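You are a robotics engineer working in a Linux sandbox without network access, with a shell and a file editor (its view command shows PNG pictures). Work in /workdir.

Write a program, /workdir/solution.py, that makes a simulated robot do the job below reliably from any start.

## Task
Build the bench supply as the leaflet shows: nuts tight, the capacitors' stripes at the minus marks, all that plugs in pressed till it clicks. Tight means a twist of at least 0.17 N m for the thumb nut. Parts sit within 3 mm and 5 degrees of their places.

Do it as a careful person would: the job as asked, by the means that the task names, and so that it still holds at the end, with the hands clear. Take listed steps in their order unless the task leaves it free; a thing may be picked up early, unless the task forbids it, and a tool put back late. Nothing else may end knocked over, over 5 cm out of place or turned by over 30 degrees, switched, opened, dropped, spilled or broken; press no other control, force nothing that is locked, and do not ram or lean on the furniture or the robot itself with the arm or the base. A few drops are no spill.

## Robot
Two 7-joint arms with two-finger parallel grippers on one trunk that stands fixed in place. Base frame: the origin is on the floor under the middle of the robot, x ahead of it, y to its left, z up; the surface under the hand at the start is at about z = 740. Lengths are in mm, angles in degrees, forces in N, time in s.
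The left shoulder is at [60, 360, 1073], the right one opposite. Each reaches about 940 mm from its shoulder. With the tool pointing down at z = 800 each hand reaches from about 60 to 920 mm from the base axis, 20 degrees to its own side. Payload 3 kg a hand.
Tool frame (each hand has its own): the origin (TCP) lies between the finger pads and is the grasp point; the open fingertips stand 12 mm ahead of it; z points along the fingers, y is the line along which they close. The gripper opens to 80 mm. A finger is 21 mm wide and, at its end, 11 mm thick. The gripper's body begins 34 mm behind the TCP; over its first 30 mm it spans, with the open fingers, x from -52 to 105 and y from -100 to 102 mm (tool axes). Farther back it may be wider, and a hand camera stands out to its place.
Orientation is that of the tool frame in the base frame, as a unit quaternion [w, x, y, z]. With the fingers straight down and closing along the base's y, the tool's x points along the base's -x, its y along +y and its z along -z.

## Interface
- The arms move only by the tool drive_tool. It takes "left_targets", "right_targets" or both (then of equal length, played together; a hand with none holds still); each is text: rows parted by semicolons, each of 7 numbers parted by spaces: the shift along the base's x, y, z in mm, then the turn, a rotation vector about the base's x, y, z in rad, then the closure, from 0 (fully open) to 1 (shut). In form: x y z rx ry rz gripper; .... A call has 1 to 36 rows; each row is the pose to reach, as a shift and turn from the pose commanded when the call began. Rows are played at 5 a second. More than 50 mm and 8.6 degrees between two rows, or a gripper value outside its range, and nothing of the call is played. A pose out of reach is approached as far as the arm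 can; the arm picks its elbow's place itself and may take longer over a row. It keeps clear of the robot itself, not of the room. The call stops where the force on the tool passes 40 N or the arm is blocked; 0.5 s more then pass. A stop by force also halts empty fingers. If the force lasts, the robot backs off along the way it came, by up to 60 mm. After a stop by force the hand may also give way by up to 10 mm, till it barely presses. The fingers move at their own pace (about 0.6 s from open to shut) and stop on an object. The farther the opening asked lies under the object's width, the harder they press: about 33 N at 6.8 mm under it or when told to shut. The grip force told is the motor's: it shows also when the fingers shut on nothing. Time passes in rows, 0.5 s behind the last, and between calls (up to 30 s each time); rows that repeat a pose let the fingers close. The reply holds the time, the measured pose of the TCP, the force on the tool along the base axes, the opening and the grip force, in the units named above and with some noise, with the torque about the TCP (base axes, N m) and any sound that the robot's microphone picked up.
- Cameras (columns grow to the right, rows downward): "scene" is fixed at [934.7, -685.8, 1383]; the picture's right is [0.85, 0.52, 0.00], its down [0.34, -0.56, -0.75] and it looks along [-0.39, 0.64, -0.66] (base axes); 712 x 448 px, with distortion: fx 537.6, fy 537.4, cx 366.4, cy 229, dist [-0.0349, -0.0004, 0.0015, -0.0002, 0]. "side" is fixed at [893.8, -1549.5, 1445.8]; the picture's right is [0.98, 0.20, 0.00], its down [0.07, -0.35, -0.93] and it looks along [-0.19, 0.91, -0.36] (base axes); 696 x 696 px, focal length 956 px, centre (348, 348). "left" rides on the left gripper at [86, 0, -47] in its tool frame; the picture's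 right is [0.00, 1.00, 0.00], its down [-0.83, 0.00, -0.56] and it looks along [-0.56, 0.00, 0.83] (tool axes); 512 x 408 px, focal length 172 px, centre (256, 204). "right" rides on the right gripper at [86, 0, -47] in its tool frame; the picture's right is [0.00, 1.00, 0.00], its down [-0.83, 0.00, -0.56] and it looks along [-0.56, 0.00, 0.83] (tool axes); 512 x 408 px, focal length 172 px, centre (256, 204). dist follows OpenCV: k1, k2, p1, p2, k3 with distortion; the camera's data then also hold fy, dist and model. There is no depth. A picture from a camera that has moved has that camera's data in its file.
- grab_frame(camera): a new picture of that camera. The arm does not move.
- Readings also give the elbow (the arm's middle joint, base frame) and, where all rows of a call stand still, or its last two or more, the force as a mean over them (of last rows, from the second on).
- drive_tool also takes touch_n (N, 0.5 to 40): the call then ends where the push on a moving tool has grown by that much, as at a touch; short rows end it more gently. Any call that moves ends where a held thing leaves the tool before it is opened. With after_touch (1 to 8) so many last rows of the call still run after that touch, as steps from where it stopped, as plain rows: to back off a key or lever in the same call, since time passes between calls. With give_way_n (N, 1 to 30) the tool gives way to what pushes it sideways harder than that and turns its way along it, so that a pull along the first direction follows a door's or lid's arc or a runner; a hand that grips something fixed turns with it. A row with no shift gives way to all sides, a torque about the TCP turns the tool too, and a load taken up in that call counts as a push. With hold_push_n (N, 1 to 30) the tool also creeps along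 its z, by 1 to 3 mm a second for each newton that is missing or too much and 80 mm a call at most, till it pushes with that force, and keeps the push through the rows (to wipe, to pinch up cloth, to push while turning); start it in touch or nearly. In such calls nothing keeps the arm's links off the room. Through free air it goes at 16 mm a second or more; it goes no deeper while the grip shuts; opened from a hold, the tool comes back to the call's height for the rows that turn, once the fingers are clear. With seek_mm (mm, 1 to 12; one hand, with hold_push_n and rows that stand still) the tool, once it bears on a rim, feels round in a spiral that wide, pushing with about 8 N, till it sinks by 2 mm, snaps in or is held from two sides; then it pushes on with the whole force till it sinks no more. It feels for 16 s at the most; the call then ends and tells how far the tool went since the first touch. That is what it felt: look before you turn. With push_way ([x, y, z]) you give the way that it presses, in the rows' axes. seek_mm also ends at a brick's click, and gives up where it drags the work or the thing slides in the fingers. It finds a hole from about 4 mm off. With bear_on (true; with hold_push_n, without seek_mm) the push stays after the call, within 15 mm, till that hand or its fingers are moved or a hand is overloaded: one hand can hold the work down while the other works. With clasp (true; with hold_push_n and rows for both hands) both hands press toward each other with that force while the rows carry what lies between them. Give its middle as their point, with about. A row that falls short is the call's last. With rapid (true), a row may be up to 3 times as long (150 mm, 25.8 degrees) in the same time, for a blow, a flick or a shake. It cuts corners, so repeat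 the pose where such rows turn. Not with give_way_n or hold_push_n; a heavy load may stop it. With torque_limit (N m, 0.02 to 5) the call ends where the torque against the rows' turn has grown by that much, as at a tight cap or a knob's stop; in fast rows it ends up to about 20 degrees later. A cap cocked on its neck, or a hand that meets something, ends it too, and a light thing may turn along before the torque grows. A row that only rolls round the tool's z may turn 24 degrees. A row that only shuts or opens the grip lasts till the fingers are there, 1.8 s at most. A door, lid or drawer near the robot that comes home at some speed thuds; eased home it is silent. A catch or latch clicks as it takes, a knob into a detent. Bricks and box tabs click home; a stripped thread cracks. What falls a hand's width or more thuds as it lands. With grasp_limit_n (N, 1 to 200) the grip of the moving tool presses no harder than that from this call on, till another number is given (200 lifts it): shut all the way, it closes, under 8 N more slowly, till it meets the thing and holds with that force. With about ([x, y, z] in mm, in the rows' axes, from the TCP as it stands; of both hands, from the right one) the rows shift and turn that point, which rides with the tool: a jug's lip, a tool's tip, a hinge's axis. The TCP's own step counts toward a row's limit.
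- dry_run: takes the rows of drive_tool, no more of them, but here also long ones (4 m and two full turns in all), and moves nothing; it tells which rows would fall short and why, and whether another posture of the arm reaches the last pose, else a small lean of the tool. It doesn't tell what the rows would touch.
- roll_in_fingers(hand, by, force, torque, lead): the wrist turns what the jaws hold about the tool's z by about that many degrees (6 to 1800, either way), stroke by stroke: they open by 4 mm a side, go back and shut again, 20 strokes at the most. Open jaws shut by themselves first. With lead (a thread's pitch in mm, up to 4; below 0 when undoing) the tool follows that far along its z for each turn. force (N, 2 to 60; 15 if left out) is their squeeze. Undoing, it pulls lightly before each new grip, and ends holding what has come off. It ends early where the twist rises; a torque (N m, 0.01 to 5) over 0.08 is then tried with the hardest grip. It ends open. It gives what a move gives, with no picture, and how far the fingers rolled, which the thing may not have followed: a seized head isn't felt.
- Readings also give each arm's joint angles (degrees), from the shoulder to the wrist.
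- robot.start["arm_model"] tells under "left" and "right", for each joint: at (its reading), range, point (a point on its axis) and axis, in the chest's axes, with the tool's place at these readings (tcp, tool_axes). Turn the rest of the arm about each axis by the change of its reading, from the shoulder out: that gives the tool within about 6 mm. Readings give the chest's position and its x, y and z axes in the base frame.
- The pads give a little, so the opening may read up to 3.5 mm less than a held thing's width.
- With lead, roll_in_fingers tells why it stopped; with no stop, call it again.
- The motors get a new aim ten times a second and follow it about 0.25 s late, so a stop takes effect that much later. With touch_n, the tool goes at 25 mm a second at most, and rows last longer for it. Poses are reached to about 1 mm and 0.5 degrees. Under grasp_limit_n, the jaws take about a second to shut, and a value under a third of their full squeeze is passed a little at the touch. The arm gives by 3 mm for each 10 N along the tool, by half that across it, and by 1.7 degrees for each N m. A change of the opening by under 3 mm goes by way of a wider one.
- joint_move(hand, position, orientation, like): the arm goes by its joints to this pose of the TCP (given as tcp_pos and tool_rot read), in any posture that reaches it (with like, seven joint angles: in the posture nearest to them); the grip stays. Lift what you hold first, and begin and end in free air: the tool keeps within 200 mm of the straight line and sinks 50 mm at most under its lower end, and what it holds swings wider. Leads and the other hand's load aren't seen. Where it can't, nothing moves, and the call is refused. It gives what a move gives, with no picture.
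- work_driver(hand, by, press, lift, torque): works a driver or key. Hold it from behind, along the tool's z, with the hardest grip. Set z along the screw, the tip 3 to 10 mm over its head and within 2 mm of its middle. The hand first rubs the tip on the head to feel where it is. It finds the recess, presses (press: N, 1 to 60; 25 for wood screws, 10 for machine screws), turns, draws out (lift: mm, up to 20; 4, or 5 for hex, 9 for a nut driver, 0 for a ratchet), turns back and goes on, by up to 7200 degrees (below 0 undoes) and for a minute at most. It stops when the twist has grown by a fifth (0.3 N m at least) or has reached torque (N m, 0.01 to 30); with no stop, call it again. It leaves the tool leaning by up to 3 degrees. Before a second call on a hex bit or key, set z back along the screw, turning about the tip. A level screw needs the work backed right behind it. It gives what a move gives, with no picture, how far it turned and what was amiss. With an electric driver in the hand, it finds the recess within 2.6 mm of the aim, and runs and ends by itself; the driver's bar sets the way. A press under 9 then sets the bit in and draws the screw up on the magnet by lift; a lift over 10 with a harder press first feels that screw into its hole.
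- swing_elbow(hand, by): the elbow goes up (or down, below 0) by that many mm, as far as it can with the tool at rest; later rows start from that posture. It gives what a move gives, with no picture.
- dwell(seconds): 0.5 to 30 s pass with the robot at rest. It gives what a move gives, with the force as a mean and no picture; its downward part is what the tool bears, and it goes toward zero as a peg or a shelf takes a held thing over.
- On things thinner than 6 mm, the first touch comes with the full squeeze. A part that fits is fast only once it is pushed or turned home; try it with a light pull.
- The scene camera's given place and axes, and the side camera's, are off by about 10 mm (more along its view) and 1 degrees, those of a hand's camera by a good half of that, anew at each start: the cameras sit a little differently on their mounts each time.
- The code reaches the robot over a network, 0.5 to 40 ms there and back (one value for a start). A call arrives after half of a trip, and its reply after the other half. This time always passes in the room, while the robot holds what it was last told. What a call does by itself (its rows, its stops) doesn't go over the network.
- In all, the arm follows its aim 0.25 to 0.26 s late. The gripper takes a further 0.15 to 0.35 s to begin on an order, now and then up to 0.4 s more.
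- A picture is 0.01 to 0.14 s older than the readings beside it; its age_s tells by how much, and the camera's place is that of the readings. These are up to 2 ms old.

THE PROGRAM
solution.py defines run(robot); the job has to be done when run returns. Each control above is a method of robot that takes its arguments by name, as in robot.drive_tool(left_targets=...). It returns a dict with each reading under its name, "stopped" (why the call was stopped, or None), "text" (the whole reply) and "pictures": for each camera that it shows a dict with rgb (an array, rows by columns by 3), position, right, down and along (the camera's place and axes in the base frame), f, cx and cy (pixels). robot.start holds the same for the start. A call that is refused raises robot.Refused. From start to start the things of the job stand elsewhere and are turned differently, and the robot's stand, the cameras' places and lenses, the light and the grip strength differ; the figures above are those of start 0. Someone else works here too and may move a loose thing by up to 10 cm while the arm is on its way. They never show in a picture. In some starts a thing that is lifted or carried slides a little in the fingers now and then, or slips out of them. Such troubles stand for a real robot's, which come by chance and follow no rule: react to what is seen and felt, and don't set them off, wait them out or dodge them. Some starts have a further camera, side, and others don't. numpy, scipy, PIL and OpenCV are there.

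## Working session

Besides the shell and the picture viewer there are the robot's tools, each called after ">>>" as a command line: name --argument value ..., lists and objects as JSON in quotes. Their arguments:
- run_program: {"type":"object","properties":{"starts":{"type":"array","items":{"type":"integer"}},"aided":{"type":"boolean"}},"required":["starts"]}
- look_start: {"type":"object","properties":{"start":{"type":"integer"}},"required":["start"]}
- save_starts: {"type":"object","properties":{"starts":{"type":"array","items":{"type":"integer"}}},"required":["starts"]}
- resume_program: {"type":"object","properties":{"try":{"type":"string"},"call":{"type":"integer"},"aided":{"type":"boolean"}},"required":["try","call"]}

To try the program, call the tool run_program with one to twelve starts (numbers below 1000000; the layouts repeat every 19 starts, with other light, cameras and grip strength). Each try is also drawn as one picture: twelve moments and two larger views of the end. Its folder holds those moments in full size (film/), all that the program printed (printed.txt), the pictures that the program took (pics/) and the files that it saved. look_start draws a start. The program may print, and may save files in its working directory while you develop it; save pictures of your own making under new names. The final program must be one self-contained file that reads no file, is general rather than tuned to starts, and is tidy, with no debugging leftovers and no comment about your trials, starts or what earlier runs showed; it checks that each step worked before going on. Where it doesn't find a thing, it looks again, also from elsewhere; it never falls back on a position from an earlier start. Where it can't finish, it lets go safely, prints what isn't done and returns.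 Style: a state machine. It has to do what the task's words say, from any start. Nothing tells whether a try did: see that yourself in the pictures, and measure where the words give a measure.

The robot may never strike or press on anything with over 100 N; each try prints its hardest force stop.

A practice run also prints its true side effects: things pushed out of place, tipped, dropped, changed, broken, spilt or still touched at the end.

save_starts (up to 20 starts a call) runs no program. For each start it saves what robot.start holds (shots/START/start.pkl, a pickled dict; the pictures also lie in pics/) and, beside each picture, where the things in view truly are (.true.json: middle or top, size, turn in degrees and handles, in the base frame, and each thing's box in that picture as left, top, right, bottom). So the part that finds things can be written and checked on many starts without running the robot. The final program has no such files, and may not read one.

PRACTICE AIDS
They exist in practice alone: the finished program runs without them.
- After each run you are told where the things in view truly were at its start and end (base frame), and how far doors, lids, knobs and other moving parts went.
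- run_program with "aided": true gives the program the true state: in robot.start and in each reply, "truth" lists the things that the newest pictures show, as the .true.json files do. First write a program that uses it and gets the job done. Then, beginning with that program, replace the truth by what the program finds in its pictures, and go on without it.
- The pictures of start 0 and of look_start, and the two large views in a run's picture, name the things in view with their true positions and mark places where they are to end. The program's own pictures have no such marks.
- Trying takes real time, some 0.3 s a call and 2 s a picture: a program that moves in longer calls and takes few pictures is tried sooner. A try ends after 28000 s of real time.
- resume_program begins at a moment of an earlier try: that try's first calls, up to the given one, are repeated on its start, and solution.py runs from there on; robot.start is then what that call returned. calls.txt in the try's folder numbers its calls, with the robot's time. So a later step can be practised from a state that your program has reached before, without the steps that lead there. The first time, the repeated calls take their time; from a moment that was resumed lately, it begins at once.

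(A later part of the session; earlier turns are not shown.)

```bash
cd /workdir && cat src/e_find.py src/f_arm.py
```

```text
# ---------------------------------------------------------------- finding things

class Area:
    """A level patch of the bench as all the views together show it from above."""

    def __init__(self, views, frame, half, step=1.0):
        self.views, self.frame, self.step = views, frame, step
        self.grid = np.stack(np.meshgrid(*[np.arange(-h, h, step) for h in half]), -1)
        self.fields = {}

    def points(self, height):
        return carry(self.frame, np.dstack([self.grid, np.full(self.grid.shape[:2], height)]))

    def edge_field(self, height):
        """At each place, the direction (as twice its angle) and sureness of an edge at that height."""
        if height not in self.fields:
            points = self.points(height).astype(np.float32)
            total, weights = 0.0, 1e-9
            for view in self.views:
                pixels = view.project(points)
                weight = view.worth(points) * cv2.erode(view.shows(pixels).astype(np.float32), None)
                picture = view.sample(pixels)
                gx, gy = (cv2.Sobel(picture, cv2.CV_32F, *order) for order in ((1, 0), (0, 1)))
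                xx, yy, xy = (np.einsum("ijk,ijk->ij", a, b) for a, b in ((gx, gx), (gy, gy), (gx, gy)))
                total = total + np.array([xx - yy, 2 * xy]) * (weight / (xx + yy + 70 ** 2))
                weights = weights + weight
            self.fields[height] = (total / weights).astype(np.float32)
        return self.fields[height]

    def scores(self, kind, rest, yaw):
        """How well the part's outline lies on the edges, for each place of its middle."""
        outline, size = kind.outline, math.ceil(kind.radius / self.step) + 1
        cells = np.rint(carry(turn("z", yaw), outline[:, :3])[:, :2] / self.step).astype(int) + size
        doubled = 2 * (np.arctan2(outline[:, 4], outline[:, 3]) + math.radians(yaw))
        total, heights = 0.0, 3 * np.rint((rest + outline[:, 2]) / 3)
        for height in np.unique(heights):
            level = heights == height
            if level.mean() < 0.1:
                continue
            for edges, wave in zip(self.edge_field(height), (np.cos, np.sin)):
                stencil = np.zeros((2 * size + 1,) * 2, np.float32)
                np.add.at(stencil, (cells[level, 1], cells[level, 0]), -wave(doubled[level]))
                total = total + cv2.filter2D(edges, -1, stencil, borderType=cv2.BORDER_CONSTANT)
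        return total / len(outline)

    def candidates(self, kind, rest, count):
        """The poses where the part's outline fits best."""
        turns = math.ceil(math.radians(kind.period) * kind.radius / (3 * self.step)) or 1
        yaws = np.arange(turns) * kind.period / turns
        scores = np.array([self.scores(kind, rest, yaw) for yaw in yaws])
        best, which = scores.max(0), scores.argmax(0)
        peaks = np.argwhere(best >= cv2.dilate(best, np.ones((9, 9))))
        peaks = peaks[np.argsort(-best[tuple(peaks.T)])][:count]
        return [self.frame @ placed(*self.grid[i, j], rest, yaws[which[i, j]]) for i, j in peaks]


def colour_of(points, views, others=()):
    """The colour of these points in each view that shows them, and the worth of those views."""
    colours, weights = [], []
    for view in views:
        shown = points[view.clear(points, others)]
        if len(shown) > len(points) / 3:
            colours.append(view.tones(np.median(view.sample(view.project(shown)[None])[0], axis=0)))
            weights.append(float(view.worth(shown).mean()))
    return np.reshape(colours, (-1, 3)), np.array(weights)


def alike(tones, colour):
    spread = np.r_[0.13 + 0.3 * np.abs(colour[:2]), 0.7]
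    return np.exp(-0.5 * (((tones - colour) / spread) ** 2).sum(-1))


def coated(kind, tones):
    """From 0 to 1: whether these could be the part's colours, in light or shade."""
    return np.max([alike(tones + (0, 0, shade), coat)
                   for coat in kind.coats or [kind.colour] for shade in (0, 0.6)], axis=0)


def likeness(kind, pose, views, others):
    """From 0 to 1: whether the part has its colour at this pose."""
    if upright(pose):
        colours, weights = colour_of(carry(pose, kind.face[:, :3]), views, others)
        return float(alike(colours, kind.colour) @ weights / (weights.sum() + 1e-12))
    core = carry(pose, kind.core)
    tones = [view.tones(view.sample(view.project(core)[None])[0])[view.clear(core, others)] for view in views]
    return min(1.0, 1.5 * coated(kind, np.vstack(tones)).sum() / (sum(map(len, tones)) + 1e-12))


def judge(kind, pose, views, others):
    """Fits the part near this pose; returns the pose and, from 0 to 1, how sure it is to be there."""
    face = carry(pose, kind.face[:, :3])
    views = sorted(views, key=lambda view: -view.worth(face).mean() * view.clear(face, others).mean())[:6]
    if likeness(kind, pose, views, others) < 0.03:
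        return pose, 0.0
    pose, share = fit(kind, pose, views, others, reaches=(3, 2, 1.5))
    return pose, share * likeness(kind, pose, views, others) ** 0.3


def search(kind, rest, area, others):
    """All the places in the area where such a part may stand at that height, the surest first."""
    found, large = [], kind.radius > 50
    for pose in area.candidates(kind, rest, 8 if large else 30):
        body = carry(pose, kind.skin[kind.skin[:, 2] > 1])
        if all(thing.gap(body).min() > -4.5 for thing in others):
            found += [judge(kind, pose @ placed(0, aside, 0, yaw), area.views, others)
                      for yaw in ((0, 180) if kind.period == 360 else (0,)) for aside in ((0, -3, 3) if large else (0,))]
    return sorted(found, key=lambda entry: -entry[1])


SIDES = Rotation.create_group("O")


class Clues:
    """Where one view has edges and a part's colours, for trying very many poses of the part at once."""

    def __init__(self, view, kind):
        self.view, self.kind = view, kind
        self.coat = coated(kind, view.tones(view.colours)).astype(np.float32) * view.open
        picture = np.log(view.colours + 25)
        gx, gy = (cv2.Sobel(picture, cv2.CV_32F, *order) for order in ((1, 0), (0, 1)))
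        xx, yy, xy = (np.einsum("ijk,ijk->ij", a, b) for a, b in ((gx, gx), (gy, gy), (gx, gy)))
        self.edges = np.dstack([xx - yy, 2 * xy]) * (view.open / (xx + yy + 0.6))[..., None]

    def at(self, picture, pixels):
        column, row = np.moveaxis(np.rint(pixels).astype(int), -1, 0)
        return picture[row.clip(0, len(picture) - 1), column.clip(0, picture.shape[1] - 1)]

    def promise(self, middles):
        """Whether there is anything like the part about each of these points."""
        size = self.kind.span * self.view.focal / 160
        busy = cv2.GaussianBlur(np.linalg.norm(self.edges, axis=2), (0, 0), size / 1.5)
        return self.at(cv2.GaussianBlur(self.coat, (0, 0), size / 3) * np.minimum(busy, 0.2), self.view.project(middles))

    def scores(self, turns, middles, blur):
        """How well the part fits for each of these turns (matrices) with its middle at these points."""
        kind, view = self.kind, self.view
        sights = np.einsum("nji,nj->ni", turns, view.eye - middles)
        edges, backs = kind.looks[(sights @ SIGHTS.T).argmax(1)], turns.transpose(0, 2, 1)
        points = (edges[..., :3] - kind.middle) @ backs + middles[:, None]
        pixels = view.project(points)
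        x, y = np.moveaxis(view.project(points + edges[..., 3:] @ backs) - pixels, -1, 0)
        found = self.at(cv2.GaussianBlur(self.edges, (0, 0), blur) * (0.6 + 0.7 * blur), pixels)
        lined = (found[..., 0] * (y * y - x * x) - found[..., 1] * 2 * x * y) / (x * x + y * y + 0.02)
        coat = self.at(self.coat, view.project((kind.core - kind.middle) @ backs + middles[:, None]))
        return lined.clip(-0.3, 0.8).mean(1) * np.minimum(1.5 * coat.mean(1) + 0.1, 1)


def apart(points, scores, spacing, count):
    """The indices of the best of the points that keep this distance from each other."""
    chosen, scores = [], scores.copy()
    while len(chosen) < count and scores.max() > -np.inf:
        chosen.append(scores.argmax())
        scores[np.linalg.norm(points - points[chosen[-1]], axis=1) < spacing] = -np.inf
    return chosen


def guesses(kind, views, target, reach, others):
    """Poses near the target in which the part may lie, whichever way up: random tries, the best bred on."""
    chance, clues = np.random.default_rng(0), [Clues(view, kind) for view in views]
    size = kind.solids[0].skin(4.0).std(0).min()
    middles = (*target[:2], TABLE) + chance.uniform((-reach, -reach, size), (reach, reach, 75), (150000, 3))
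    promise = np.mean([np.log(clue.promise(middles) + 0.01) for clue in clues], axis=0)
    best = np.argsort(-promise)[:20000]
    middles, promise = middles[best], promise[best]
    gaps = np.min([middles[:, 2] - TABLE] + [thing.gap(middles) for thing in others], axis=0)
    promise[(gaps < 2) | (gaps > kind.span + 3)] = -np.inf
    places = middles[apart(middles, promise, 0.8 * kind.span, 30)]
    shown = np.array([view.clear(places, others) for view in views])
    origins = chance.integers(len(places), size=50000)
    lying = Rotation.from_rotvec(chance.uniform(0, 2 * np.pi, (35000, 1)) * UP) * SIDES[chance.integers(24, size=35000)]
    turns = Rotation.concatenate([lying, Rotation.random(15000, random_state=0)])
    middles, scale = places[origins], min(0.25 * kind.span, 8)
    for blur in np.geomspace(1.2 + kind.span / 10, 1.0, 6):
        turns = Rotation.from_rotvec(chance.normal(0, 0.7 * scale / kind.span, middles.shape)) * turns
        middles = middles + chance.normal(0, scale, middles.shape)
        scores = sum(clue.scores(turns.as_matrix(), middles, blur) * seen[origins] for clue, seen in zip(clues, shown))
        scores /= shown.sum(0)[origins] + 1
        ends = np.hstack([middles, middles + kind.span * turns.apply(UP)])
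        best = apart(ends, scores, 0.5 * kind.span, 60)
        poses = [shift(*middles[i]) @ spin(turns[i].as_rotvec()) @ shift(*-kind.middle) for i in best]
        best = np.repeat(best, 200)
        turns, middles, origins, scale = turns[best], middles[best], origins[best], 0.62 * scale
    return poses[:12]


def laid(kind, pose):
    """The part tilted to the nearest pose in which it can rest on something level."""
    planes, down = ConvexHull(kind.skin - kind.middle).equations, -pose[2, :3]
    for _ in range(10):
        down = planes[(planes[:, :3] @ down / planes[:, 3]).argmin(), :3]
    tilt = Rotation.align_vectors([-UP], [pose[:3, :3] @ down])[0].as_rotvec()
    middle = carry(pose, kind.middle)
    return shift(*middle) @ spin(tilt) @ shift(*-middle) @ pose


def settle(kind, pose, views, others, tilting=20):
    """Fits the part near this pose; returns the pose and how sure it is to be there."""
    pose, share = fit(kind, pose, views, others, (20, 20, 20, tilting, tilting, 20), reaches=(4, 3, 2, 1.5))
    body = carry(pose, kind.skin[kind.skin[:, 2] > (1 if upright(pose) else -99)])
    if carry(pose, kind.skin)[:, 2].min() < TABLE - 3 or any(thing.gap(body).min() < -4.5 for thing in others):
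        return pose, 0.0
    return pose, share * likeness(kind, pose, views, others) ** 0.3


def find_anyhow(kind, views, target, reach, others):
    """The likeliest pose of the part near the target, however it has fallen, and how sure that is."""
    area = Area(views, shift(*target[:2], TABLE), (reach + kind.radius,) * 2, 1.3 + 1.3 * (kind.radius > 50))
    standing = [pose for rest in (0, 10, 32) for pose in area.candidates(kind, rest, 3)]
    found = [settle(kind, pose, views, others) for pose in standing + guesses(kind, views, target, reach, others)]
    pose, sureness = max(found, key=lambda entry: entry[1])
    middle = kind.core.mean(0)
    found = [settle(kind, pose @ shift(*middle) @ spin(way) @ shift(*-middle), views, others) for way in SIDES.as_rotvec()]
    found = [entry for entry in found if entry[1] > 0.75 * sureness] + [(pose, sureness)]
    pose, sureness = max(found, key=lambda entry: evidence(kind, entry[0], views, others))
    resting, nearly = settle(kind, laid(kind, pose), views, others, tilting=0)
    alone = all(thing.gap(carry(resting, kind.skin)).min() > 5 for thing in others)
    return (resting, nearly) if nearly > (0.7 if alone else 0.92) * sureness else (pose, sureness)


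def find_leaflet(points, front):
    """The steep plane that most of the points lie on: its normal toward front and a point on it."""
    points = points[(points[:, 2] > TABLE + 20) & (points[:, 2] < TABLE + 300)]
    best, chance = points[:0], np.random.default_rng(0)
    for _ in range(400 if len(points) > 30 else 0):
        a, b, c = points[chance.choice(len(points), 3, replace=False)]
        normal = np.cross(b - a, c - a)
        normal /= np.linalg.norm(normal) + 1e-9
        near = points[np.abs((points - a) @ normal) < 2]
        if 0.1 < abs(normal[2]) < 0.8 and len(near) > len(best):
            best = near
    if len(best) < 30:
        return None
    middle = best.mean(0)
    normal = np.linalg.svd(best - middle, full_matrices=False)[2][2]
    return normal * np.sign((front - middle) @ normal), middle


def stripe_contrast(pose, views, others):
    """How much paler a capacitor at this pose is on its -y side than next to it; a little, if that is not seen."""
    bearings = np.radians(np.array([-50, -40, -8, 0, 8, 40, 50]) - 90)
    ways = np.c_[np.cos(bearings), np.sin(bearings), 0 * bearings] @ pose[:3, :3].T
    side = pose[:3, 3] + 10.9 * ways + np.arange(10, 30, 4)[:, None, None] * pose[:3, 2]
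    total, weights = 0.015, 0.05
    for view in views:
        sight = (view.eye - side[2, 3]) / np.linalg.norm(view.eye - side[2, 3])
        flanks = [i for i in (0, 1, 5, 6) if ways[i] @ sight > 0.3]
        if flanks and ways[3] @ sight > 0.35 and view.clear(side.reshape(-1, 3), others).all():
            colours = np.log(view.sample(view.project(side)).clip(0) + 4)
            pale = np.median(colours[..., 2] - 0.6 * colours[..., 0], axis=0)
            total += (ways[3] @ sight) * (pale[2:5].min() - pale[flanks].mean())
            weights += ways[3] @ sight
    return total / weights


def turned_by_pins(thing, views, others):
    """The capacitor's pose, turned about its axis as its pins and its stripe show."""
    return max((thing.pose @ turn("z", roll) for roll in range(0, 360, 4)),
               key=lambda pose: evidence(thing.kind, pose, views, others) + 15 * stripe_contrast(pose, views, others))


def turned_by_dial(thing, views, others):
    """The meter's pose, turned so that its letter, which is below the middle, stands upright."""
    below, above = (colour_of(carry(thing.pose, circle(1.2, 28.3, (0, y))[:, :3]), views, others) for y in (-4, 4))
    brightness = [colours[:, 2] @ weights / (weights.sum() + 1e-12) for colours, weights in (below, above)]
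    return thing.pose @ turn("z", 180 * (brightness[0] > brightness[1]))
# ---------------------------------------------------------------- an arm

CAMERA = np.array([86.0, 0.0, -47.0])
MOST_ROWS = 36
DOWN = [0, 0, -1]


class Trouble(Exception):
    """Something did not go as it should."""


class Slip(Trouble):
    """The part is no longer in the hand."""


def tip_depth(lean):
    """How far the lowest corner of the fingertips is under the TCP."""
    return 12 * math.cos(math.radians(lean)) + 10.5 * abs(math.sin(math.radians(lean)))


def closure_for(opening):
    return float(np.clip(1 - opening / 80, 0, 1))


def steps_for(way, stride, turning=8.0):
    return max(np.linalg.norm(way[:3]) / stride, np.linalg.norm(way[3:]) / turning)


def eased(steps):
    """The shares of a way of so many full steps at which the rows lie, slow at both ends."""
    count = math.ceil(steps) + 2 if steps > 2 else math.ceil(1.5 * steps + 0.01)
    speeds = np.minimum(np.minimum(np.arange(count), np.arange(count)[::-1]) + 1, 3)
    return np.cumsum(speeds) / speeds.sum()


class Arm:
    """One arm with its hand and camera. Every move is worked out from the measured pose.

    held is the pose, in the tool frame, of the part that it carries.
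    """

    def __init__(self, robot, side, sounds):
        self.robot, self.side, self.sounds = robot, side, sounds
        self.outward = 1 if side == "left" else -1
        self.shoulder = np.array([60.0, 360.0 * self.outward, 1073.0])
        self.home = shift(350, 400 * self.outward, 1050) @ pointing_down(0)
        self.mount, self.bench_colour = np.eye(4), np.zeros(3)
        self.closure, self.held = 0.0, None
        self.read(robot.start)

    def read(self, reply):
        w, x, y, z = reply[self.side + "_tool_rot"]
        self.pose = shift(*reply[self.side + "_tcp_pos"])
        self.pose[:3, :3] = Rotation.from_quat([x, y, z, w]).as_matrix()
        self.opening = reply[self.side + "_opening"]
        self.force = np.array(reply[self.side + "_wrist_force"])
        self.text, self.stopped = reply.get("text", ""), reply.get("stopped")
        self.listen(reply)

    def listen(self, reply):
        self.sounds += re.findall(r"\b(snap|pop)\b", " ".join(re.findall("heard:.*", reply.get("text", ""))))
        return reply

    def to_wrist(self, pose):
        """The way from the shoulder to the wrist, with the tool at this pose."""
        return pose[:3, 3] - 207 * pose[:3, 2] - self.shoulder

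    def wrist(self, pose, stray=0):
        """About where the wrist's cross joint is, which sits off the tool's axis; z is that joint's axis.

        As the arm puts its elbow, the joint may stray round the tool's axis by some degrees.
        """
        way = self.to_wrist(pose) @ pose[:3, :3]
        middle = 45 * self.outward
        roll = middle + np.clip(wrap(math.degrees(math.atan2(way[1], -way[0])) - middle), -162, 162)
        return pose @ placed(0, 0, -207, stray - roll) @ shift(88) @ turn("x", -90)

    def spare_reach(self, pose):
        """How much farther the arm could stretch at this pose of the tool."""
        return 719 - float(np.linalg.norm(self.wrist(pose)[:3, 3] - self.shoulder))

    def within_reach(self, pose, spare):
        """The pose, drawn toward the shoulder till the arm has this much reach to spare."""
        way = self.to_wrist(pose)[:2]
        return shift(*way / np.linalg.norm(way) * min(self.spare_reach(pose) - spare, 0)) @ pose

    def spare_bend(self, pose):
        """How much farther the wrist could bend outward at this pose of the tool."""
        way = self.wrist(pose)[:3, 3] - self.shoulder
        length, level = np.linalg.norm(way), np.linalg.norm(way[:2])
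        forearm = math.acos(min((length ** 2 + 47624) / (786 * length), 1)) - math.atan2(way[2], level)
        return math.degrees(math.atan2(-pose[2, 2], pose[:2, 2] @ way[:2] / level) - forearm) + 12

    def easy_yaw(self, pose):
        """The yaw at which the last joint is in the middle of its range, with the tool here."""
        way = self.to_wrist(pose)
        return math.degrees(math.atan2(way[1], way[0])) - 45 * self.outward

    def spare_turn(self, pose):
        return 164 - abs(wrap(heading_of(pose)[0] - self.easy_yaw(pose)))

    def comfort(self, pose):
        """Up to 1: how far the joints are from their limits; below 0 the pose is out of reach."""
        return min(1.0, self.spare_reach(pose) / 25, (self.spare_turn(pose) + 15) / 30, self.spare_bend(pose) / 10)

    def stance(self, pose):
        """A pose as x, y, z, yaw, lean and bank, the yaw counted the way round that the last joint allows."""
        (yaw, lean, bank), easy = heading_of(pose), self.easy_yaw(pose)
        return np.array([*pose[:3, 3], easy + wrap(yaw - easy), lean, bank])

    def line(self, start, goal, stride=40.0, turning=8.0):
        """The rows from start to goal."""
        first, way = self.stance(start), self.stance(goal) - self.stance(start)
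        shares = eased(max(steps_for(way, stride, turning), angle(start, goal) / turning))
        if np.abs(way[3:]).max() < 20:
            return [between(start, goal, share) for share in shares]
        spare = min(self.spare_reach(start), self.spare_reach(goal), 15)
        return [self.within_reach(shift(*v[:3]) @ pointing_down(*v[3:]), spare)
                for v in first + shares[:-1, None] * way] + [goal]

    def rows(self, poses):
        rows, turned = [], np.zeros(3)
        for pose in poses:
            short = twist(self.pose, pose)
            long = short * (1 - 2 * np.pi / (np.linalg.norm(short) + 1e-9))
            turned = min(short, long, key=lambda way: np.linalg.norm(way - turned))
            rows.append([*(pose[:3, 3] - self.pose[:3, 3]), *turned, self.closure])
        return {self.side + "_targets": "; ".join(" ".join(f"{value:.4f}" for value in row) for row in rows)}

    def reaches(self, goals):
        """Whether the arm could go through the goals in straight lines."""
        legs = [self.line(*ends) for ends in zip([self.pose, *goals], goals)]
        poses = [row for leg in legs for row in leg[::-8][::-1]]
        try:
            return "fall short" not in self.listen(self.robot.dry_run(**self.rows(poses)))["text"]
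        except self.robot.Refused:
            return False

    def drive(self, poses, **options):
        """Plays the poses as rows; tells whether they ran to their end."""
        for first in range(0, len(poses), MOST_ROWS):
            self.read(self.robot.drive_tool(**self.rows(poses[first:first + MOST_ROWS]), **options))
            if self.held is not None and "left the tool" in self.text:
                raise Slip("the part has slipped out of the fingers")
            if self.stopped or "out of reach" in self.text:
                return False
        return True

    def glide(self, *goals, stride=40.0, **options):
        """Goes through the goals in straight lines; tells whether it got to the last."""
        rows = [row for ends in zip([self.pose, *goals], goals) for row in self.line(*ends, stride)]
        return self.drive(rows if options else rows + rows[-1:], **options)

    def press(self, force, depth):
        """Goes straight down till it presses with this force, by depth at most, and lets off again."""
        self.glide(raised(self.pose, -depth), stride=1.5, touch_n=force)

    def seek(self):
        """Feels round for the hole that the part in hand has just missed."""
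        self.drive([self.pose] * 2, hold_push_n=10, push_way=DOWN, seek_mm=4)

    def set_opening(self, opening, **options):
        self.closure = closure_for(opening)
        self.drive([self.pose] * 2, **options)

    def view(self, reply):
        return View(reply["pictures"][self.side], self.pose, self.opening, self.mount, self.bench_colour)

    def look(self):
        return self.view(self.listen(self.robot.grab_frame(camera=self.side)))
```

```bash
cd /workdir && cat src/g_bench.py
```

```text
# ---------------------------------------------------------------- the bench

# What there is to find: the kind, how many, and how high above the bench they stand.
STOCK = ((BOARD, 1, 12), (PANEL, 1, 0), (RING, 1, 0), (DISC, 1, 0), (SINK, 1, 32), (RELAY, 1, 32),
         (FUSE, 1, 32), (CAPACITOR, 2, 11), (RECTIFIER, 1, 11), (METER, 1, 0), (NUT, 3, 0), (SPACER, 2, 0),
         (FAN, 1, 0), (RED_KNOB, 1, 0), (BLUE_KNOB, 1, 0), (HIGH_RACK, 1, 0), (LOW_RACK, 1, 0), (TEST_RIG, 1, 0))
FURNITURE = (HIGH_RACK, LOW_RACK, TEST_RIG)
# The turns about x after which a part is the same again.
FLIPS = {SPACER: (0, 180), RING: (0, 180), FAN: (0, 90, 180, 270)}
SURE = 0.5

# The rest of the hand in the tool frame: its middle, its back, the camera and the wrist.
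HAND_BULK = (Box((30, 60), -40, -29.5), Box((10, 170), -90, -39, (-37, 0)), Box((8, 100), -90, -42, (-46, 0)),
             Box((40, 50), -90, -34, (52, 0)), Box((16, 50), -90, -43, (80, 0)), Box((17, 50), -90, -55, (96.5, 0)),
             Box((110, 110), -260, -100))
WRIST, STRAYS = Cylinder(58, -58, 132), (-33, 0, 33)
HAND_CORNERS, HAND_SKIN = (np.vstack([solid.skin(spacing) for solid in HAND_BODY + HAND_BULK]) for spacing in (500, 12))
CELL = 4.0
CELLS = np.stack(np.meshgrid(np.arange(0, 1400, CELL), np.arange(-900, 900, CELL), indexing="ij"), -1)


def cells_of(points):
    return tuple(np.rint((points[:, :2] - CELLS[0, 0]) / CELL).astype(int).clip(0, np.array(CELLS.shape[:2]) - 1).T)


def best_chassis(area, freedom=None):
    fits = [fit(CHASSIS, pose, area.views, freedom=freedom) for pose in area.candidates(CHASSIS, 0, 3)]
    return max(fits, key=lambda entry: entry[1])


def find_chassis(views):
    """The rough pose of the chassis, from single views that need not be exact."""
    for view in views:
        pose, share = best_chassis(Area([view], shift(550, 0, TABLE), (400, 600), 4.0), (20, 20, 20, 3, 3, 20))
        if share > 0.6:
            return placed(*pose[:2, 3], TABLE, yaw_of(pose))
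    raise Trouble("the chassis is not to be seen")


def levelled(kind, pose):
    """The pose without a tilt that is too slight to be real."""
    if kind.span * math.radians(tilt_of(pose)) > 1.8:
        return pose
    x, y, z = carry(pose, kind.middle)
    if abs(z - kind.middle[2] - TABLE) < 2.5:
        z = TABLE + kind.middle[2]
    return placed(x, y, z, yaw_of(pose)) @ shift(*-kind.middle)


class Bench:
    """What is known of the things on the bench."""

    def __init__(self, chassis):
        self.chassis, self.things, self.leaflet = chassis, [chassis], None
        self.last_seen, self.holes, self.outline = {}, [], None

    def all(self, kind):
        return [thing for thing in self.things if thing.kind is kind]

    def loose(self, kind):
        return [thing for thing in self.all(kind) if thing.base is None]

    def others(self, thing):
        return [other for other in self.things if other is not thing]

    def missing(self):
        return [kind for kind, count, _ in STOCK if kind not in FURNITURE and len(self.all(kind)) < count]

    def seat(self, step):
        return self.all(step.base)[0].pose @ step.seat

    def move(self, thing, pose):
        """Notes a new pose of the thing, and of all that is built on it."""
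        for rider in self.things:
            if rider.base is thing:
                self.move(rider, pose @ inverse(thing.pose) @ rider.pose)
        thing.pose = pose

    def follow_chassis(self, view):
        """Notes where the view shows the chassis, sought round about if need be; tells whether it shows well."""
        chassis = self.chassis
        pose, share = fit(CHASSIS, chassis.pose, [view], self.others(chassis))
        if share < 0.6:
            for guess in Area([view], pose, (250, 200), 2.6).candidates(CHASSIS, 0, 4):
                self.move(chassis, guess)
                guess, better = fit(CHASSIS, guess, [view], self.others(chassis))
                if better > max(share + 0.15, 0.55):
                    pose, share = guess, better
        self.move(chassis, pose)
        return share > 0.48

    def lose(self, thing):
        self.things.remove(thing)
        self.last_seen[thing.kind] = thing.pose

    def take_stock(self, views):
        """Searches the views for all the parts. The bench is taken to reach as far as they stand."""
        areas = [Area(views, self.chassis.pose @ shift(60, 50), (470, 230), step) for step in (1.3, 2.6)]
        for kind, count, rest in STOCK:
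            for pose, sureness in search(kind, rest, areas[kind.radius > 50], self.things):
                if len(self.all(kind)) < count and all(distance(pose, thing.pose) > 12 for thing in self.all(kind)):
                    if sureness > (0.25 if kind in FURNITURE else SURE):
                        self.things.append(Thing(kind, pose))
                    else:
                        self.last_seen.setdefault(kind, pose)
        self.things += [Thing(STAND, raised(board.pose, -12)) for board in self.all(BOARD)]
        self.outline = cv2.convexHull(self.obstacles()[:, :2].astype(np.float32))
        for thing in self.things[1:]:
            if not self.orient(thing, views, self.chassis.pose):
                self.lose(thing)

    def found(self, kind, pose, views):
        """Notes a missing part at this pose; returns it, or None if the views do not tell its turn."""
        before = self.last_seen.get(kind, self.chassis.pose)
        poses = [pose @ shift(*kind.middle) @ turn("x", flip) @ shift(*-kind.middle) for flip in FLIPS.get(kind, (0,))]
        pose = min(poses, key=lambda pose: tilt_of(pose) - 20 * abs(pose[:3, 1] @ before[:3, 1]))
        thing = Thing(kind, levelled(kind, pose))
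        if not self.orient(thing, views, before):
            return None
        self.things.append(thing)
        return thing

    def orient(self, thing, views, like):
        """Settles the turn that the outline leaves open, if the views tell it. Parts in a rack lie along it.

        A part that is the same from both sides is taken to be turned more or less like the given pose.
        """
        kind, others = thing.kind, self.others(thing)
        racks = [rack for rack in others if rack.kind in FURNITURE and upright(thing.pose) and kind.pins
                 and abs(rack.gap(thing.pose[None, :3, 3])[0]) < 2.5]
        if racks:
            thing.pose = placed(*thing.pose[:2, 3], racks[0].skin()[:, 2].max(), yaw_of(racks[0].pose))
        if kind is CAPACITOR:
            poses = [thing.pose if racks else turned_by_pins(thing, views, others)]
            poses.append(poses[0] @ turn("z", 180))
            contrasts = [stripe_contrast(pose, views, others) for pose in poses]
            thing.pose = poses[np.argmax(contrasts)]
            if np.ptp(contrasts) < 0.15:
                return False
        elif kind is METER:
            thing.pose = turned_by_dial(thing, views, others)
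        elif kind.period == 180 and thing.pose[:3, 0] @ like[:3, 0] < 0:
            thing.pose = thing.pose @ turn("z", 180)
        if racks and all(distance(thing.pose, hole.pose) > 5 for hole in self.holes):
            self.holes.append(Thing(kind, thing.pose))
        return True

    def obstacles(self, without=None):
        return np.vstack([thing.skin() for thing in self.others(without)])

    def before_leaflet(self, points):
        return ((points - self.leaflet[1]) @ self.leaflet[0]).min() if self.leaflet else math.inf

    def room(self, arm, tool, opening, obstacles, most):
        """How far the hand stays from the obstacles, the bench and the leaflet at this pose.

        What is lower than the fingertips does not count for the fingers.
        """
        corners = carry(tool, HAND_CORNERS)
        tips = carry(tool, [(x, y, 12) for x in (-10.5, 10.5) for y in (-opening / 2 - 11, opening / 2 + 11)])
        gaps = [most if tips[:, 2].min() > TABLE + 1 else -most, corners[:, 2].min() - TABLE - 4,
                self.before_leaflet(np.vstack([corners, tips]))]
        wrists = [arm.wrist(tool, stray) for stray in STRAYS]
        for solids, pose, lowest, span in ((fingers(opening), tool, tips[:, 2].min() - 1, 90),
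                                           (HAND_BODY + HAND_BULK, tool, corners[:, 2].min() - most, 230),
                                           *[((WRIST,), wrist, wrist[2, 3] - 145 - most, 170) for wrist in wrists]):
            points = obstacles[obstacles[:, 2] > lowest]
            points = carry(inverse(pose), points[(np.abs(points[:, :2] - pose[:2, 3]) < span).all(1)])
            gaps += [solid.gap(points).min() for solid in solids if len(points) and min(gaps) > -3]
        return float(min(gaps))

    def skyline(self, without):
        """For each of the CELLS, how high the things near it reach."""
        heights, points = np.full(CELLS.shape[:2], TABLE), self.obstacles(without)
        if self.leaflet:
            normal, point = self.leaflet
            heights = (point[2] - (CELLS - point[:2]) @ normal[:2] / normal[2]).clip(TABLE, TABLE + 300)
        np.maximum.at(heights, cells_of(points), points[:, 2])
        return cv2.dilate(heights, cv2.getStructuringElement(cv2.MORPH_ELLIPSE, (7, 7)))

    def route(self, arm, goal, thing=None, held=None):
        """The rows that take the hand over all that is on its way. With a thing in it, it goes low and slowly."""
        stride, margin = (25, 10) if thing else (40, 22)
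        openings = [arm.opening] if thing else np.linspace(arm.opening, 80 * (1 - arm.closure), 4)
        body = np.vstack([HAND_SKIN, *[finger.skin(8.0) for opening in openings for finger in fingers(round(opening))]]
                         + ([carry(held, thing.kind.skin)] if thing else []))
        rows, skyline, needs = [arm.pose] + arm.line(arm.pose, goal, stride), self.skyline(thing), []
        for row in rows:
            points = np.vstack([carry(row, body)] + [carry(arm.wrist(row, stray), WRIST.skin(30.0)) for stray in STRAYS])
            rise = margin + (skyline[cells_of(points)] - points[:, 2]).max()
            needs.append(row[2, 3] + (rise if thing else max(rise, 0)))
        needs = np.r_[arm.pose[2, 3], maximum_filter1d(needs, 3), goal[2, 3]]
        heights = np.minimum(np.maximum.accumulate(needs), np.maximum.accumulate(needs[::-1])[::-1])
        marks = [arm.pose, *[raised(row, z - row[2, 3]) for row, z in zip(rows, heights[1:])], goal]
        return [between(start, end, share) for start, end in zip(marks, marks[1:])
                for share in np.linspace(0, 1, math.ceil(distance(start, end) / (1.2 * stride) + 0.001) + 1)[1:]]

    def places(self, spacing):
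        """A grid of points on the bench, and how far inside its outline each is."""
        grid = carry(self.chassis.pose, [(x, y, 0) for x in range(-600, 700, spacing) for y in range(-240, 400, spacing)])
        return grid, np.array([cv2.pointPolygonTest(self.outline, point[:2].tolist(), True) for point in grid])

    def free_spots(self, without):
        """The places on the bench that have the most room around them."""
        grid, inside = self.places(12)
        gaps = np.minimum(KDTree(self.obstacles(without)[:, :2]).query(grid[:, :2])[0], 1.5 * inside + 20)
        gaps = np.minimum(gaps, [self.before_leaflet(point) - 30 for point in grid])
        return grid[apart(grid, gaps, 80, 3)]

    def hiding_places(self, kind):
        """Where to look for a missing part: where it was last, then farther and farther from there."""
        first = np.r_[carry(self.last_seen.get(kind, self.chassis.pose), kind.middle)[:2], TABLE]
        grid, inside = self.places(120)
        away = np.linalg.norm(grid - first, axis=1)
        return [first] + [grid[i] for i in np.argsort(away) if inside[i] > -45 and away[i] > 50]
```

```bash
cd /workdir && cat src/h_plan.py
```

```text
# ---------------------------------------------------------------- the leaflet's steps

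class Fixing(Enum):
    REST = "stands loose on the bench"
    RACK = "stands in its rack"
    STACK = "slides into its place"
    SCREW = "is screwed down a stud"
    PLUG = "is pressed in till it clicks"
    CLIP = "is let go just short of its seat and pushed home"


@dataclass(eq=False)
class Step:
    """A part's seat on its base, how far above the seat it begins to enter, and what holds it there."""
    number: int
    kind: Kind
    base: Kind
    seat: np.ndarray
    entry: float
    fixing: Fixing

    @property
    def any_turn(self):
        return self.kind.period == 0 and self.kind is not CAPACITOR

    @property
    def clicks(self):
        return self.fixing in (Fixing.PLUG, Fixing.CLIP)

    @property
    def detour(self):
        return self.fixing in (Fixing.REST, Fixing.RACK)


def leaflet_steps():
    return [
        *[Step(2, SPACER, CHASSIS, shift(*at, 9), 33, Fixing.STACK) for at in SHORT_STUDS],
        Step(2, RING, CHASSIS, shift(*TALL_STUD, 10), 59, Fixing.STACK),
        Step(3, BOARD, CHASSIS, shift(-37, -43, 23), 19, Fixing.STACK),
        Step(3, DISC, CHASSIS, shift(*TALL_STUD, 40), 29, Fixing.STACK),
        *[Step(4, NUT, CHASSIS, shift(*at, 25), 17, Fixing.SCREW) for at in SHORT_STUDS],
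        Step(4, NUT, CHASSIS, shift(*TALL_STUD, 52), 17, Fixing.SCREW),
        *[Step(5, CAPACITOR, BOARD, shift(x, 0, 10), 7, Fixing.PLUG) for x in SOCKETS[1:3]],
        Step(6, RELAY, BOARD, shift(SOCKETS[3], 0, 10), 7, Fixing.PLUG),
        Step(6, RECTIFIER, BOARD, shift(SOCKETS[0], 0, 10), 7, Fixing.PLUG),
        Step(7, FUSE, CHASSIS, shift(*FUSE_HOLDER, 43), 27, Fixing.PLUG),
        Step(7, SINK, CHASSIS, shift(*SINK_SEAT, 17), 7, Fixing.PLUG),
        Step(7, FAN, CHASSIS, shift(*FAN_SLOT, 9), 13, Fixing.STACK),
        Step(8, PANEL, CHASSIS, shift(101, 0, 9), 8, Fixing.PLUG),
        Step(9, METER, PANEL, shift(*WINDOW, 27), 16, Fixing.CLIP),
        Step(10, RED_KNOB, PANEL, shift(*SHAFTS[0], 46), 11, Fixing.CLIP),
        Step(10, BLUE_KNOB, PANEL, shift(*SHAFTS[1], 46), 11, Fixing.CLIP),
    ]


# ---------------------------------------------------------------- taking hold

@dataclass
class Grasp:
    """The tool's pose on a part that it holds, the part's width there, and what speaks against it.

    With a skew the hand comes at that angle to the part, which turns as the fingers shut.
    """
    pose: np.ndarray
    width: float
    cost: float
    skew: float = 0.0
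    tumbled: bool = False

    @property
    def approach(self):
        return placed(*self.pose[:3, 3], self.skew) @ shift(*-self.pose[:3, 3]) @ self.pose

    @property
    def span(self):
        return self.width + 41 * abs(math.sin(math.radians(self.skew)))


ROUND, ACROSS, ALONG = range(0, 360, 10), (0, 180), (90, -90)
STEEP, FLAT = (0, -10, 10, -17, 17, -24, 24, -31, -38, -45), (-38, -45, -52, -59)


def from_above(tip, width, yaws=ROUND, at=(0, 0), leans=STEEP, cost=0.0, skew=0.0):
    """Grasps of a standing part, with the fingertips reaching down to the height tip."""
    return [Grasp(shift(*at, tip + tip_depth(lean)) @ pointing_down(yaw, lean), width, cost + 0.006 * abs(lean), skew)
            for lean in leans for yaw in yaws]


KNOB_GRASPS = from_above(3, 20.2) + from_above(8, 20.2, cost=0.1)
GRASPS = {
    SPACER: from_above(3, 14) + from_above(7, 14, cost=0.15),
    RING: from_above(19.5, 58.4, leans=(0,)),
    DISC: from_above(5, 17.4),
    BOARD: from_above(3.5, 20, ALONG, (-78, -25), (0, 10, -10)),
    NUT: from_above(9.5, 24),
    CAPACITOR: from_above(15, 21.8) + from_above(24, 21.8, cost=0.1),
    RELAY: from_above(5, 25.6, ACROSS),
    RECTIFIER: from_above(3, 21.4, ACROSS),
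    SINK: from_above(24, 49.8, ACROSS),
    FUSE: from_above(2.5, 16.4),
    FAN: from_above(24, 12, ALONG) + from_above(24, 41, ACROSS) + from_above(29, 41, ACROSS, leans=FLAT, cost=0.05)
    + [grasp for yaw in ALONG for skew in (0, -12, 12, -24, 24)
       for grasp in from_above(27, 12, (yaw,), (0, yaw / 10), FLAT, 0.1, skew)],
    PANEL: from_above(36, 56.4, ALONG, (0, -10)) + from_above(45, 43, ACROSS, (0, -28.2), cost=0.05)
    + from_above(34, 19, ACROSS, (0, 60.6), cost=0.5),
    METER: [grasp for tip, cost in ((18.5, 0), (22, 0.15)) for width, yaws in ((42.7, ALONG), (37, ACROSS))
            for grasp in from_above(tip, width, yaws, cost=cost)],
    RED_KNOB: KNOB_GRASPS,
    BLUE_KNOB: KNOB_GRASPS,
}
PUSH_SPOTS = {PANEL: [(*SHAFTS[0], 56), (27, -28, 42.8), (-27, -28, 42.8)]}
BENCH_LEANS = (0, -15, 15, -30, 25, -39, 31, -46, 36, -53)


def hand_depth(lean):
    """How high the TCP has to stay above the bench at this lean."""
    return max(tip_depth(lean) + 1.5, 8 - carry(pointing_down(0, lean), HAND_CORNERS)[:, 2].min())


def upright_grid(xs, zs):
    return np.array([(x, 0, z) for x in xs for z in zs])


def tumbled_grasps(kind, pose):
    """Grasps across the body of a part that is not upright; turning the hand about its y then rights the part."""
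    body, full_bite = kind.solids[0], min(2 + 0.25 * kind.span, 10)
    fall = math.degrees(math.atan2(pose[2, 1], pose[2, 0]))
    for yaw, length, width in body.sections(fall):
        x, y, z = (pose @ turn("z", yaw))[2, :3]
        if abs(y) > 0.37 or width > 66:
            continue
        tilt, skin = math.degrees(math.atan2(x, z)), carry(turn("z", -yaw), kind.skin)
        face = upright_grid(np.linspace(-length / 2, length / 2, 1 + int(length / 4)), np.linspace(body.low, body.high, 12))
        places = upright_grid(np.arange(-length / 2 - 20, length / 2 + 20, 1.5), np.arange(body.low - 20, body.high + 20, 1.5))

        def spare_height(tilt, lean):
            up = turn("y", tilt)[:3, 2]
            return places @ up - (skin @ up).min() - hand_depth(lean)

        for pick_lean in BENCH_LEANS:
            lean = wrap(pick_lean - tilt)
            end_lean, axes = np.clip(lean, -46, 31), pointing_down(0, lean)[:3, :3]
            across, _, deep = np.moveaxis((face @ axes)[None] - (places @ axes)[:, None], -1, 0)
            bite = np.min([10.5 - np.abs(across), 12 - deep, deep + 8], axis=0).max(1).clip(None, full_bite)
            spare = spare_height(tilt, pick_lean), spare_height(end_lean - lean, end_lean)
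            worth = bite + 0.3 * spare[1].clip(None, 0) + 0.05 * np.minimum(*spare).clip(0, 6)
            worth[(spare[0] < 0) | (bite < 3) | (places @ axes[:, 2] > (skin @ axes[:, 2]).min() + 26)] = -np.inf
            best = worth.argmax()
            if worth[best] > 0:
                yield Grasp(turn("z", yaw) @ shift(*places[best]) @ pointing_down(0, lean), width,
                            0.003 * abs(pick_lean) + 0.5 * abs(y) + 0.5 * (1 - bite[best] / full_bite), tumbled=True)


def grasps_for(kind, pose):
    return (GRASPS[kind] if tilt_of(pose) < 25 else []) + ([] if upright(pose) else list(tumbled_grasps(kind, pose)))


def tipped(kind, pose, axis):
    """The pose on the bench that a part tips into about this axis when it is let go; in doubt, the worse one."""
    points, angles = carry(pose, kind.skin), np.radians(np.arange(-120, 121, 3))
    middle = points.mean(0)
    ups = np.outer(np.cos(angles), UP) + np.outer(np.sin(angles), np.cross(UP, axis))
    heights, ends = ((middle - points) @ ups.T).max(0), []
    for i in (38, 42):
        while 0 < i < 80 and heights[i] > heights[i - 1:i + 2].min():
            i += heights[i - 1:i + 2].argmin() - 1
        ends.append(shift(*middle[:2], TABLE + heights[i]) @ spin(angles[i] * axis) @ shift(*-middle) @ pose)
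    return levelled(kind, max(ends, key=tilt_of))


# ---------------------------------------------------------------- planning

DETOUR_COST = 0.25


@dataclass
class Hold:
    """A pose of the hand on a part: how comfortable it is, up to 1, and how wide the fingers can open."""
    stance: np.ndarray
    ease: float
    opening: float


@dataclass
class Plan:
    """One way to carry a part to the seat of a step."""
    score: float
    step: Step
    arm: Arm
    thing: Thing
    grasp: Grasp
    pick: Hold
    end: Hold
    failures: int = 0

    @property
    def approach(self):
        return self.thing.pose @ self.grasp.approach


def best_first(entries):
    """Yields plans, the best first. An entry is a score and a plan, or the most to hope for and more entries."""
    queue, order = [], itertools.count()
    while True:
        for score, entry in entries:
            heapq.heappush(queue, (-score, next(order), entry))
        if not queue:
            return
        entries = heapq.heappop(queue)[2]
        if isinstance(entries, Plan):
            yield entries
            entries = ()


class Planner:
    """Finds ways to bring one thing to the seat of a step, or to a place from which that is easier."""

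    def __init__(self, bench, arms, thing, step):
        self.bench, self.arms, self.thing, self.kind, self.step = bench, arms, thing, thing.kind, step
        self.obstacles, self.holds = bench.obstacles(thing), {}

    def hold(self, arm, tool, width):
        """The hand at this pose round something so wide; None if it is out of reach or would touch anything."""
        key = arm.side, width, tuple(tool.round(2).ravel())
        if key not in self.holds:
            reach, options = arm.comfort(tool), []
            for play in (6, 4, 2.5) if reach > 0 else ():
                room = self.bench.room(arm, tool, width + 2 * play, self.obstacles, 10.0)
                if room > 1:
                    options.append((min(reach, (room - 1) / 7) - 0.04 * (6 - play), width + 2 * play))
                if not -3 < room < 8:
                    break
            self.holds[key] = Hold(arm.stance(tool), *max(options)) if options else None
        return self.holds[key]

    def entries(self, pose, ends):
        """Entries for best_first, from the thing at this pose. ends gives groups of steps, and their cost, for a grasp."""
        for grasp, arm in itertools.product(grasps_for(self.kind, pose), self.arms):
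            cost = grasp.cost + 0.03 * (arm is not self.arms[0])
            yield 1 - cost, self.take(arm, grasp, pose, cost, ends)

    def take(self, arm, grasp, pose, cost, ends):
        pick = self.hold(arm, pose @ grasp.approach, grasp.span)
        for more, steps in ends(grasp) if pick else ():
            yield pick.ease - cost - more, self.bring(arm, grasp, pick, cost + more, steps)

    def bring(self, arm, grasp, pick, cost, steps):
        for step in steps:
            end = self.hold(arm, self.bench.seat(step) @ grasp.pose, grasp.width)
            if end:
                effort = steps_for(pick.stance - arm.stance(arm.pose), 40) + steps_for(end.stance - pick.stance, 40)
                score = min(pick.ease, end.ease) + 0.1 * (pick.ease + end.ease - 2) - cost - 0.002 * effort
                yield score, Plan(score, step, arm, self.thing, grasp, pick, end)

    def in_seat(self, grasp):
        """The step with each turn that the part may have. Only parts with pins go in with the hand lying flat."""
        lean, step = heading_of(grasp.pose)[1], self.step
        if -60 < lean < 45 and not (grasp.tumbled and abs(lean) > 25 and not self.kind.pins):
            yaws = range(0, 360, 20) if step.any_turn else (0,)
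            yield 0, (replace(step, seat=step.seat @ turn("z", yaw)) for yaw in yaws)

    def aside(self, grasp):
        """The steps that put the part into a hole of its rack, or on a free spot as upright as may be."""
        kind, own_lean = self.kind, heading_of(grasp.pose)[1]
        rise = max(tip_depth(own_lean) + 2 - grasp.pose[2, 3], 0)
        if -60 < own_lean < 45 and rise < kind.pins - 4:
            yaws = range(0, 360, 20) if self.step.any_turn else (0, 180)
            yield 0.003 * abs(own_lean), self.detours(self.free_holes, yaws, shift(z=rise), Fixing.RACK, kind.pins - rise)
        for lean in (own_lean, *(BENCH_LEANS if grasp.tumbled and abs(own_lean) > 25 else ())):
            if -60 < lean < 40:
                pose = pointing_down(0, lean) @ inverse(grasp.pose)
                height = max(-carry(pose, kind.skin)[:, 2].min(), hand_depth(lean))
                pose = shift(*-carry(pose, kind.middle)[:2], height) @ pose
                after = raised(tipped(kind, pose, np.array([0, 1, 0])), -TABLE)
                fall = carry(pose, kind.middle)[2] - carry(after, kind.middle)[2]
                cost = 0.003 * abs(lean) + 0.03 * abs(fall) + tilt_of(after) / 60
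                yield cost, self.detours(self.free_spots, range(0, 360, 30), pose, Fixing.REST, 0)

    def detours(self, places, yaws, pose, fixing, entry):
        back = inverse(self.bench.chassis.pose)
        for place, yaw in itertools.product(places, yaws):
            yield Step(self.step.number, self.kind, CHASSIS, back @ place @ turn("z", yaw) @ pose, entry, fixing)

    @cached_property
    def free_spots(self):
        return [shift(*spot) for spot in self.bench.free_spots(self.thing)]

    @cached_property
    def free_holes(self):
        return [hole.pose for hole in self.bench.holes if hole.kind is self.kind
                and all(distance(hole.pose, thing.pose) > 8 for thing in self.bench.others(self.thing))]

    def direct(self):
        return self.entries(self.thing.pose, self.in_seat)

    def onward(self, grasp):
        yield from self.in_seat(grasp)
        if grasp.tumbled:
            yield from ((cost + DETOUR_COST, steps) for cost, steps in self.aside(grasp))

    def roundabout(self):
        """Plans that first put the thing aside, the best first, judged also by how it can go on from there."""
        found = {}
        for plan in itertools.islice(best_first(self.entries(self.thing.pose, self.aside)), 300):
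            after = self.bench.seat(plan.step)
            if plan.step.fixing is Fixing.REST:
                after = tipped(self.kind, after, (after @ plan.grasp.pose)[:3, 1])
            key = round(tilt_of(after) / 30), round(plan.end.stance[3] / 60), plan.arm.side
            if key not in found and len(found) < 10:
                following = next(best_first(self.entries(after, self.onward)), None)
                score = min(plan.score + tilt_of(after) / 60, following.score if following else -5)
                found[key] = replace(plan, score=score + 0.05 * plan.score - DETOUR_COST)
        return sorted(found.values(), key=lambda plan: -plan.score)

    def put_down(self, arm, grasp):
        """The best plan to put aside the thing that is in the hand, or None."""
        pick = Hold(arm.stance(arm.pose), 1, arm.opening)
        return next(best_first((1 - cost, self.bring(arm, grasp, pick, cost, steps))
                               for cost, steps in self.aside(grasp)), None)

    def fingertips(self):
        """An arm and its pose with the shut fingertips on top of the thing, or None."""
        top = max(self.kind.solids, key=lambda solid: solid.high)
        spots = PUSH_SPOTS.get(self.kind, [(*top.at, top.high)])
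        for (x, y, z), lean, arm in itertools.product(spots, (0, -17, -31), self.arms):
            tools = [self.thing.pose @ grasp.pose for grasp in from_above(z, 0, at=(x, y), leans=(lean,))]
            tools = [tool for tool in tools if self.hold(arm, tool, 0) and self.hold(arm, tool, 0).ease > 0.2]
            if tools:
                return arm, max(tools, key=lambda tool: self.hold(arm, tool, 0).ease - angle(tool, arm.pose) / 360)
        return None


def viewpoints(bench, arm, target, height):
    """The poses from which this hand can look at the target from about this height, in the order of their yaws."""
    obstacles, tools = bench.obstacles(), []
    for yaw in range(0, 360, 20):
        options = (shift(*target + rise * UP) @ pointing_down(yaw, lean) @ shift(-30, 0, -height)
                   for rise in (0, 25, 50) for lean in (0, -20, 20, -35))
        tools += itertools.islice((tool for tool in options if arm.comfort(tool) > 0.5
                                   and bench.room(arm, tool, 80.0, obstacles, 15.0) > 14), 1)
    return sorted(tools, key=lambda tool: arm.stance(tool)[3])
```

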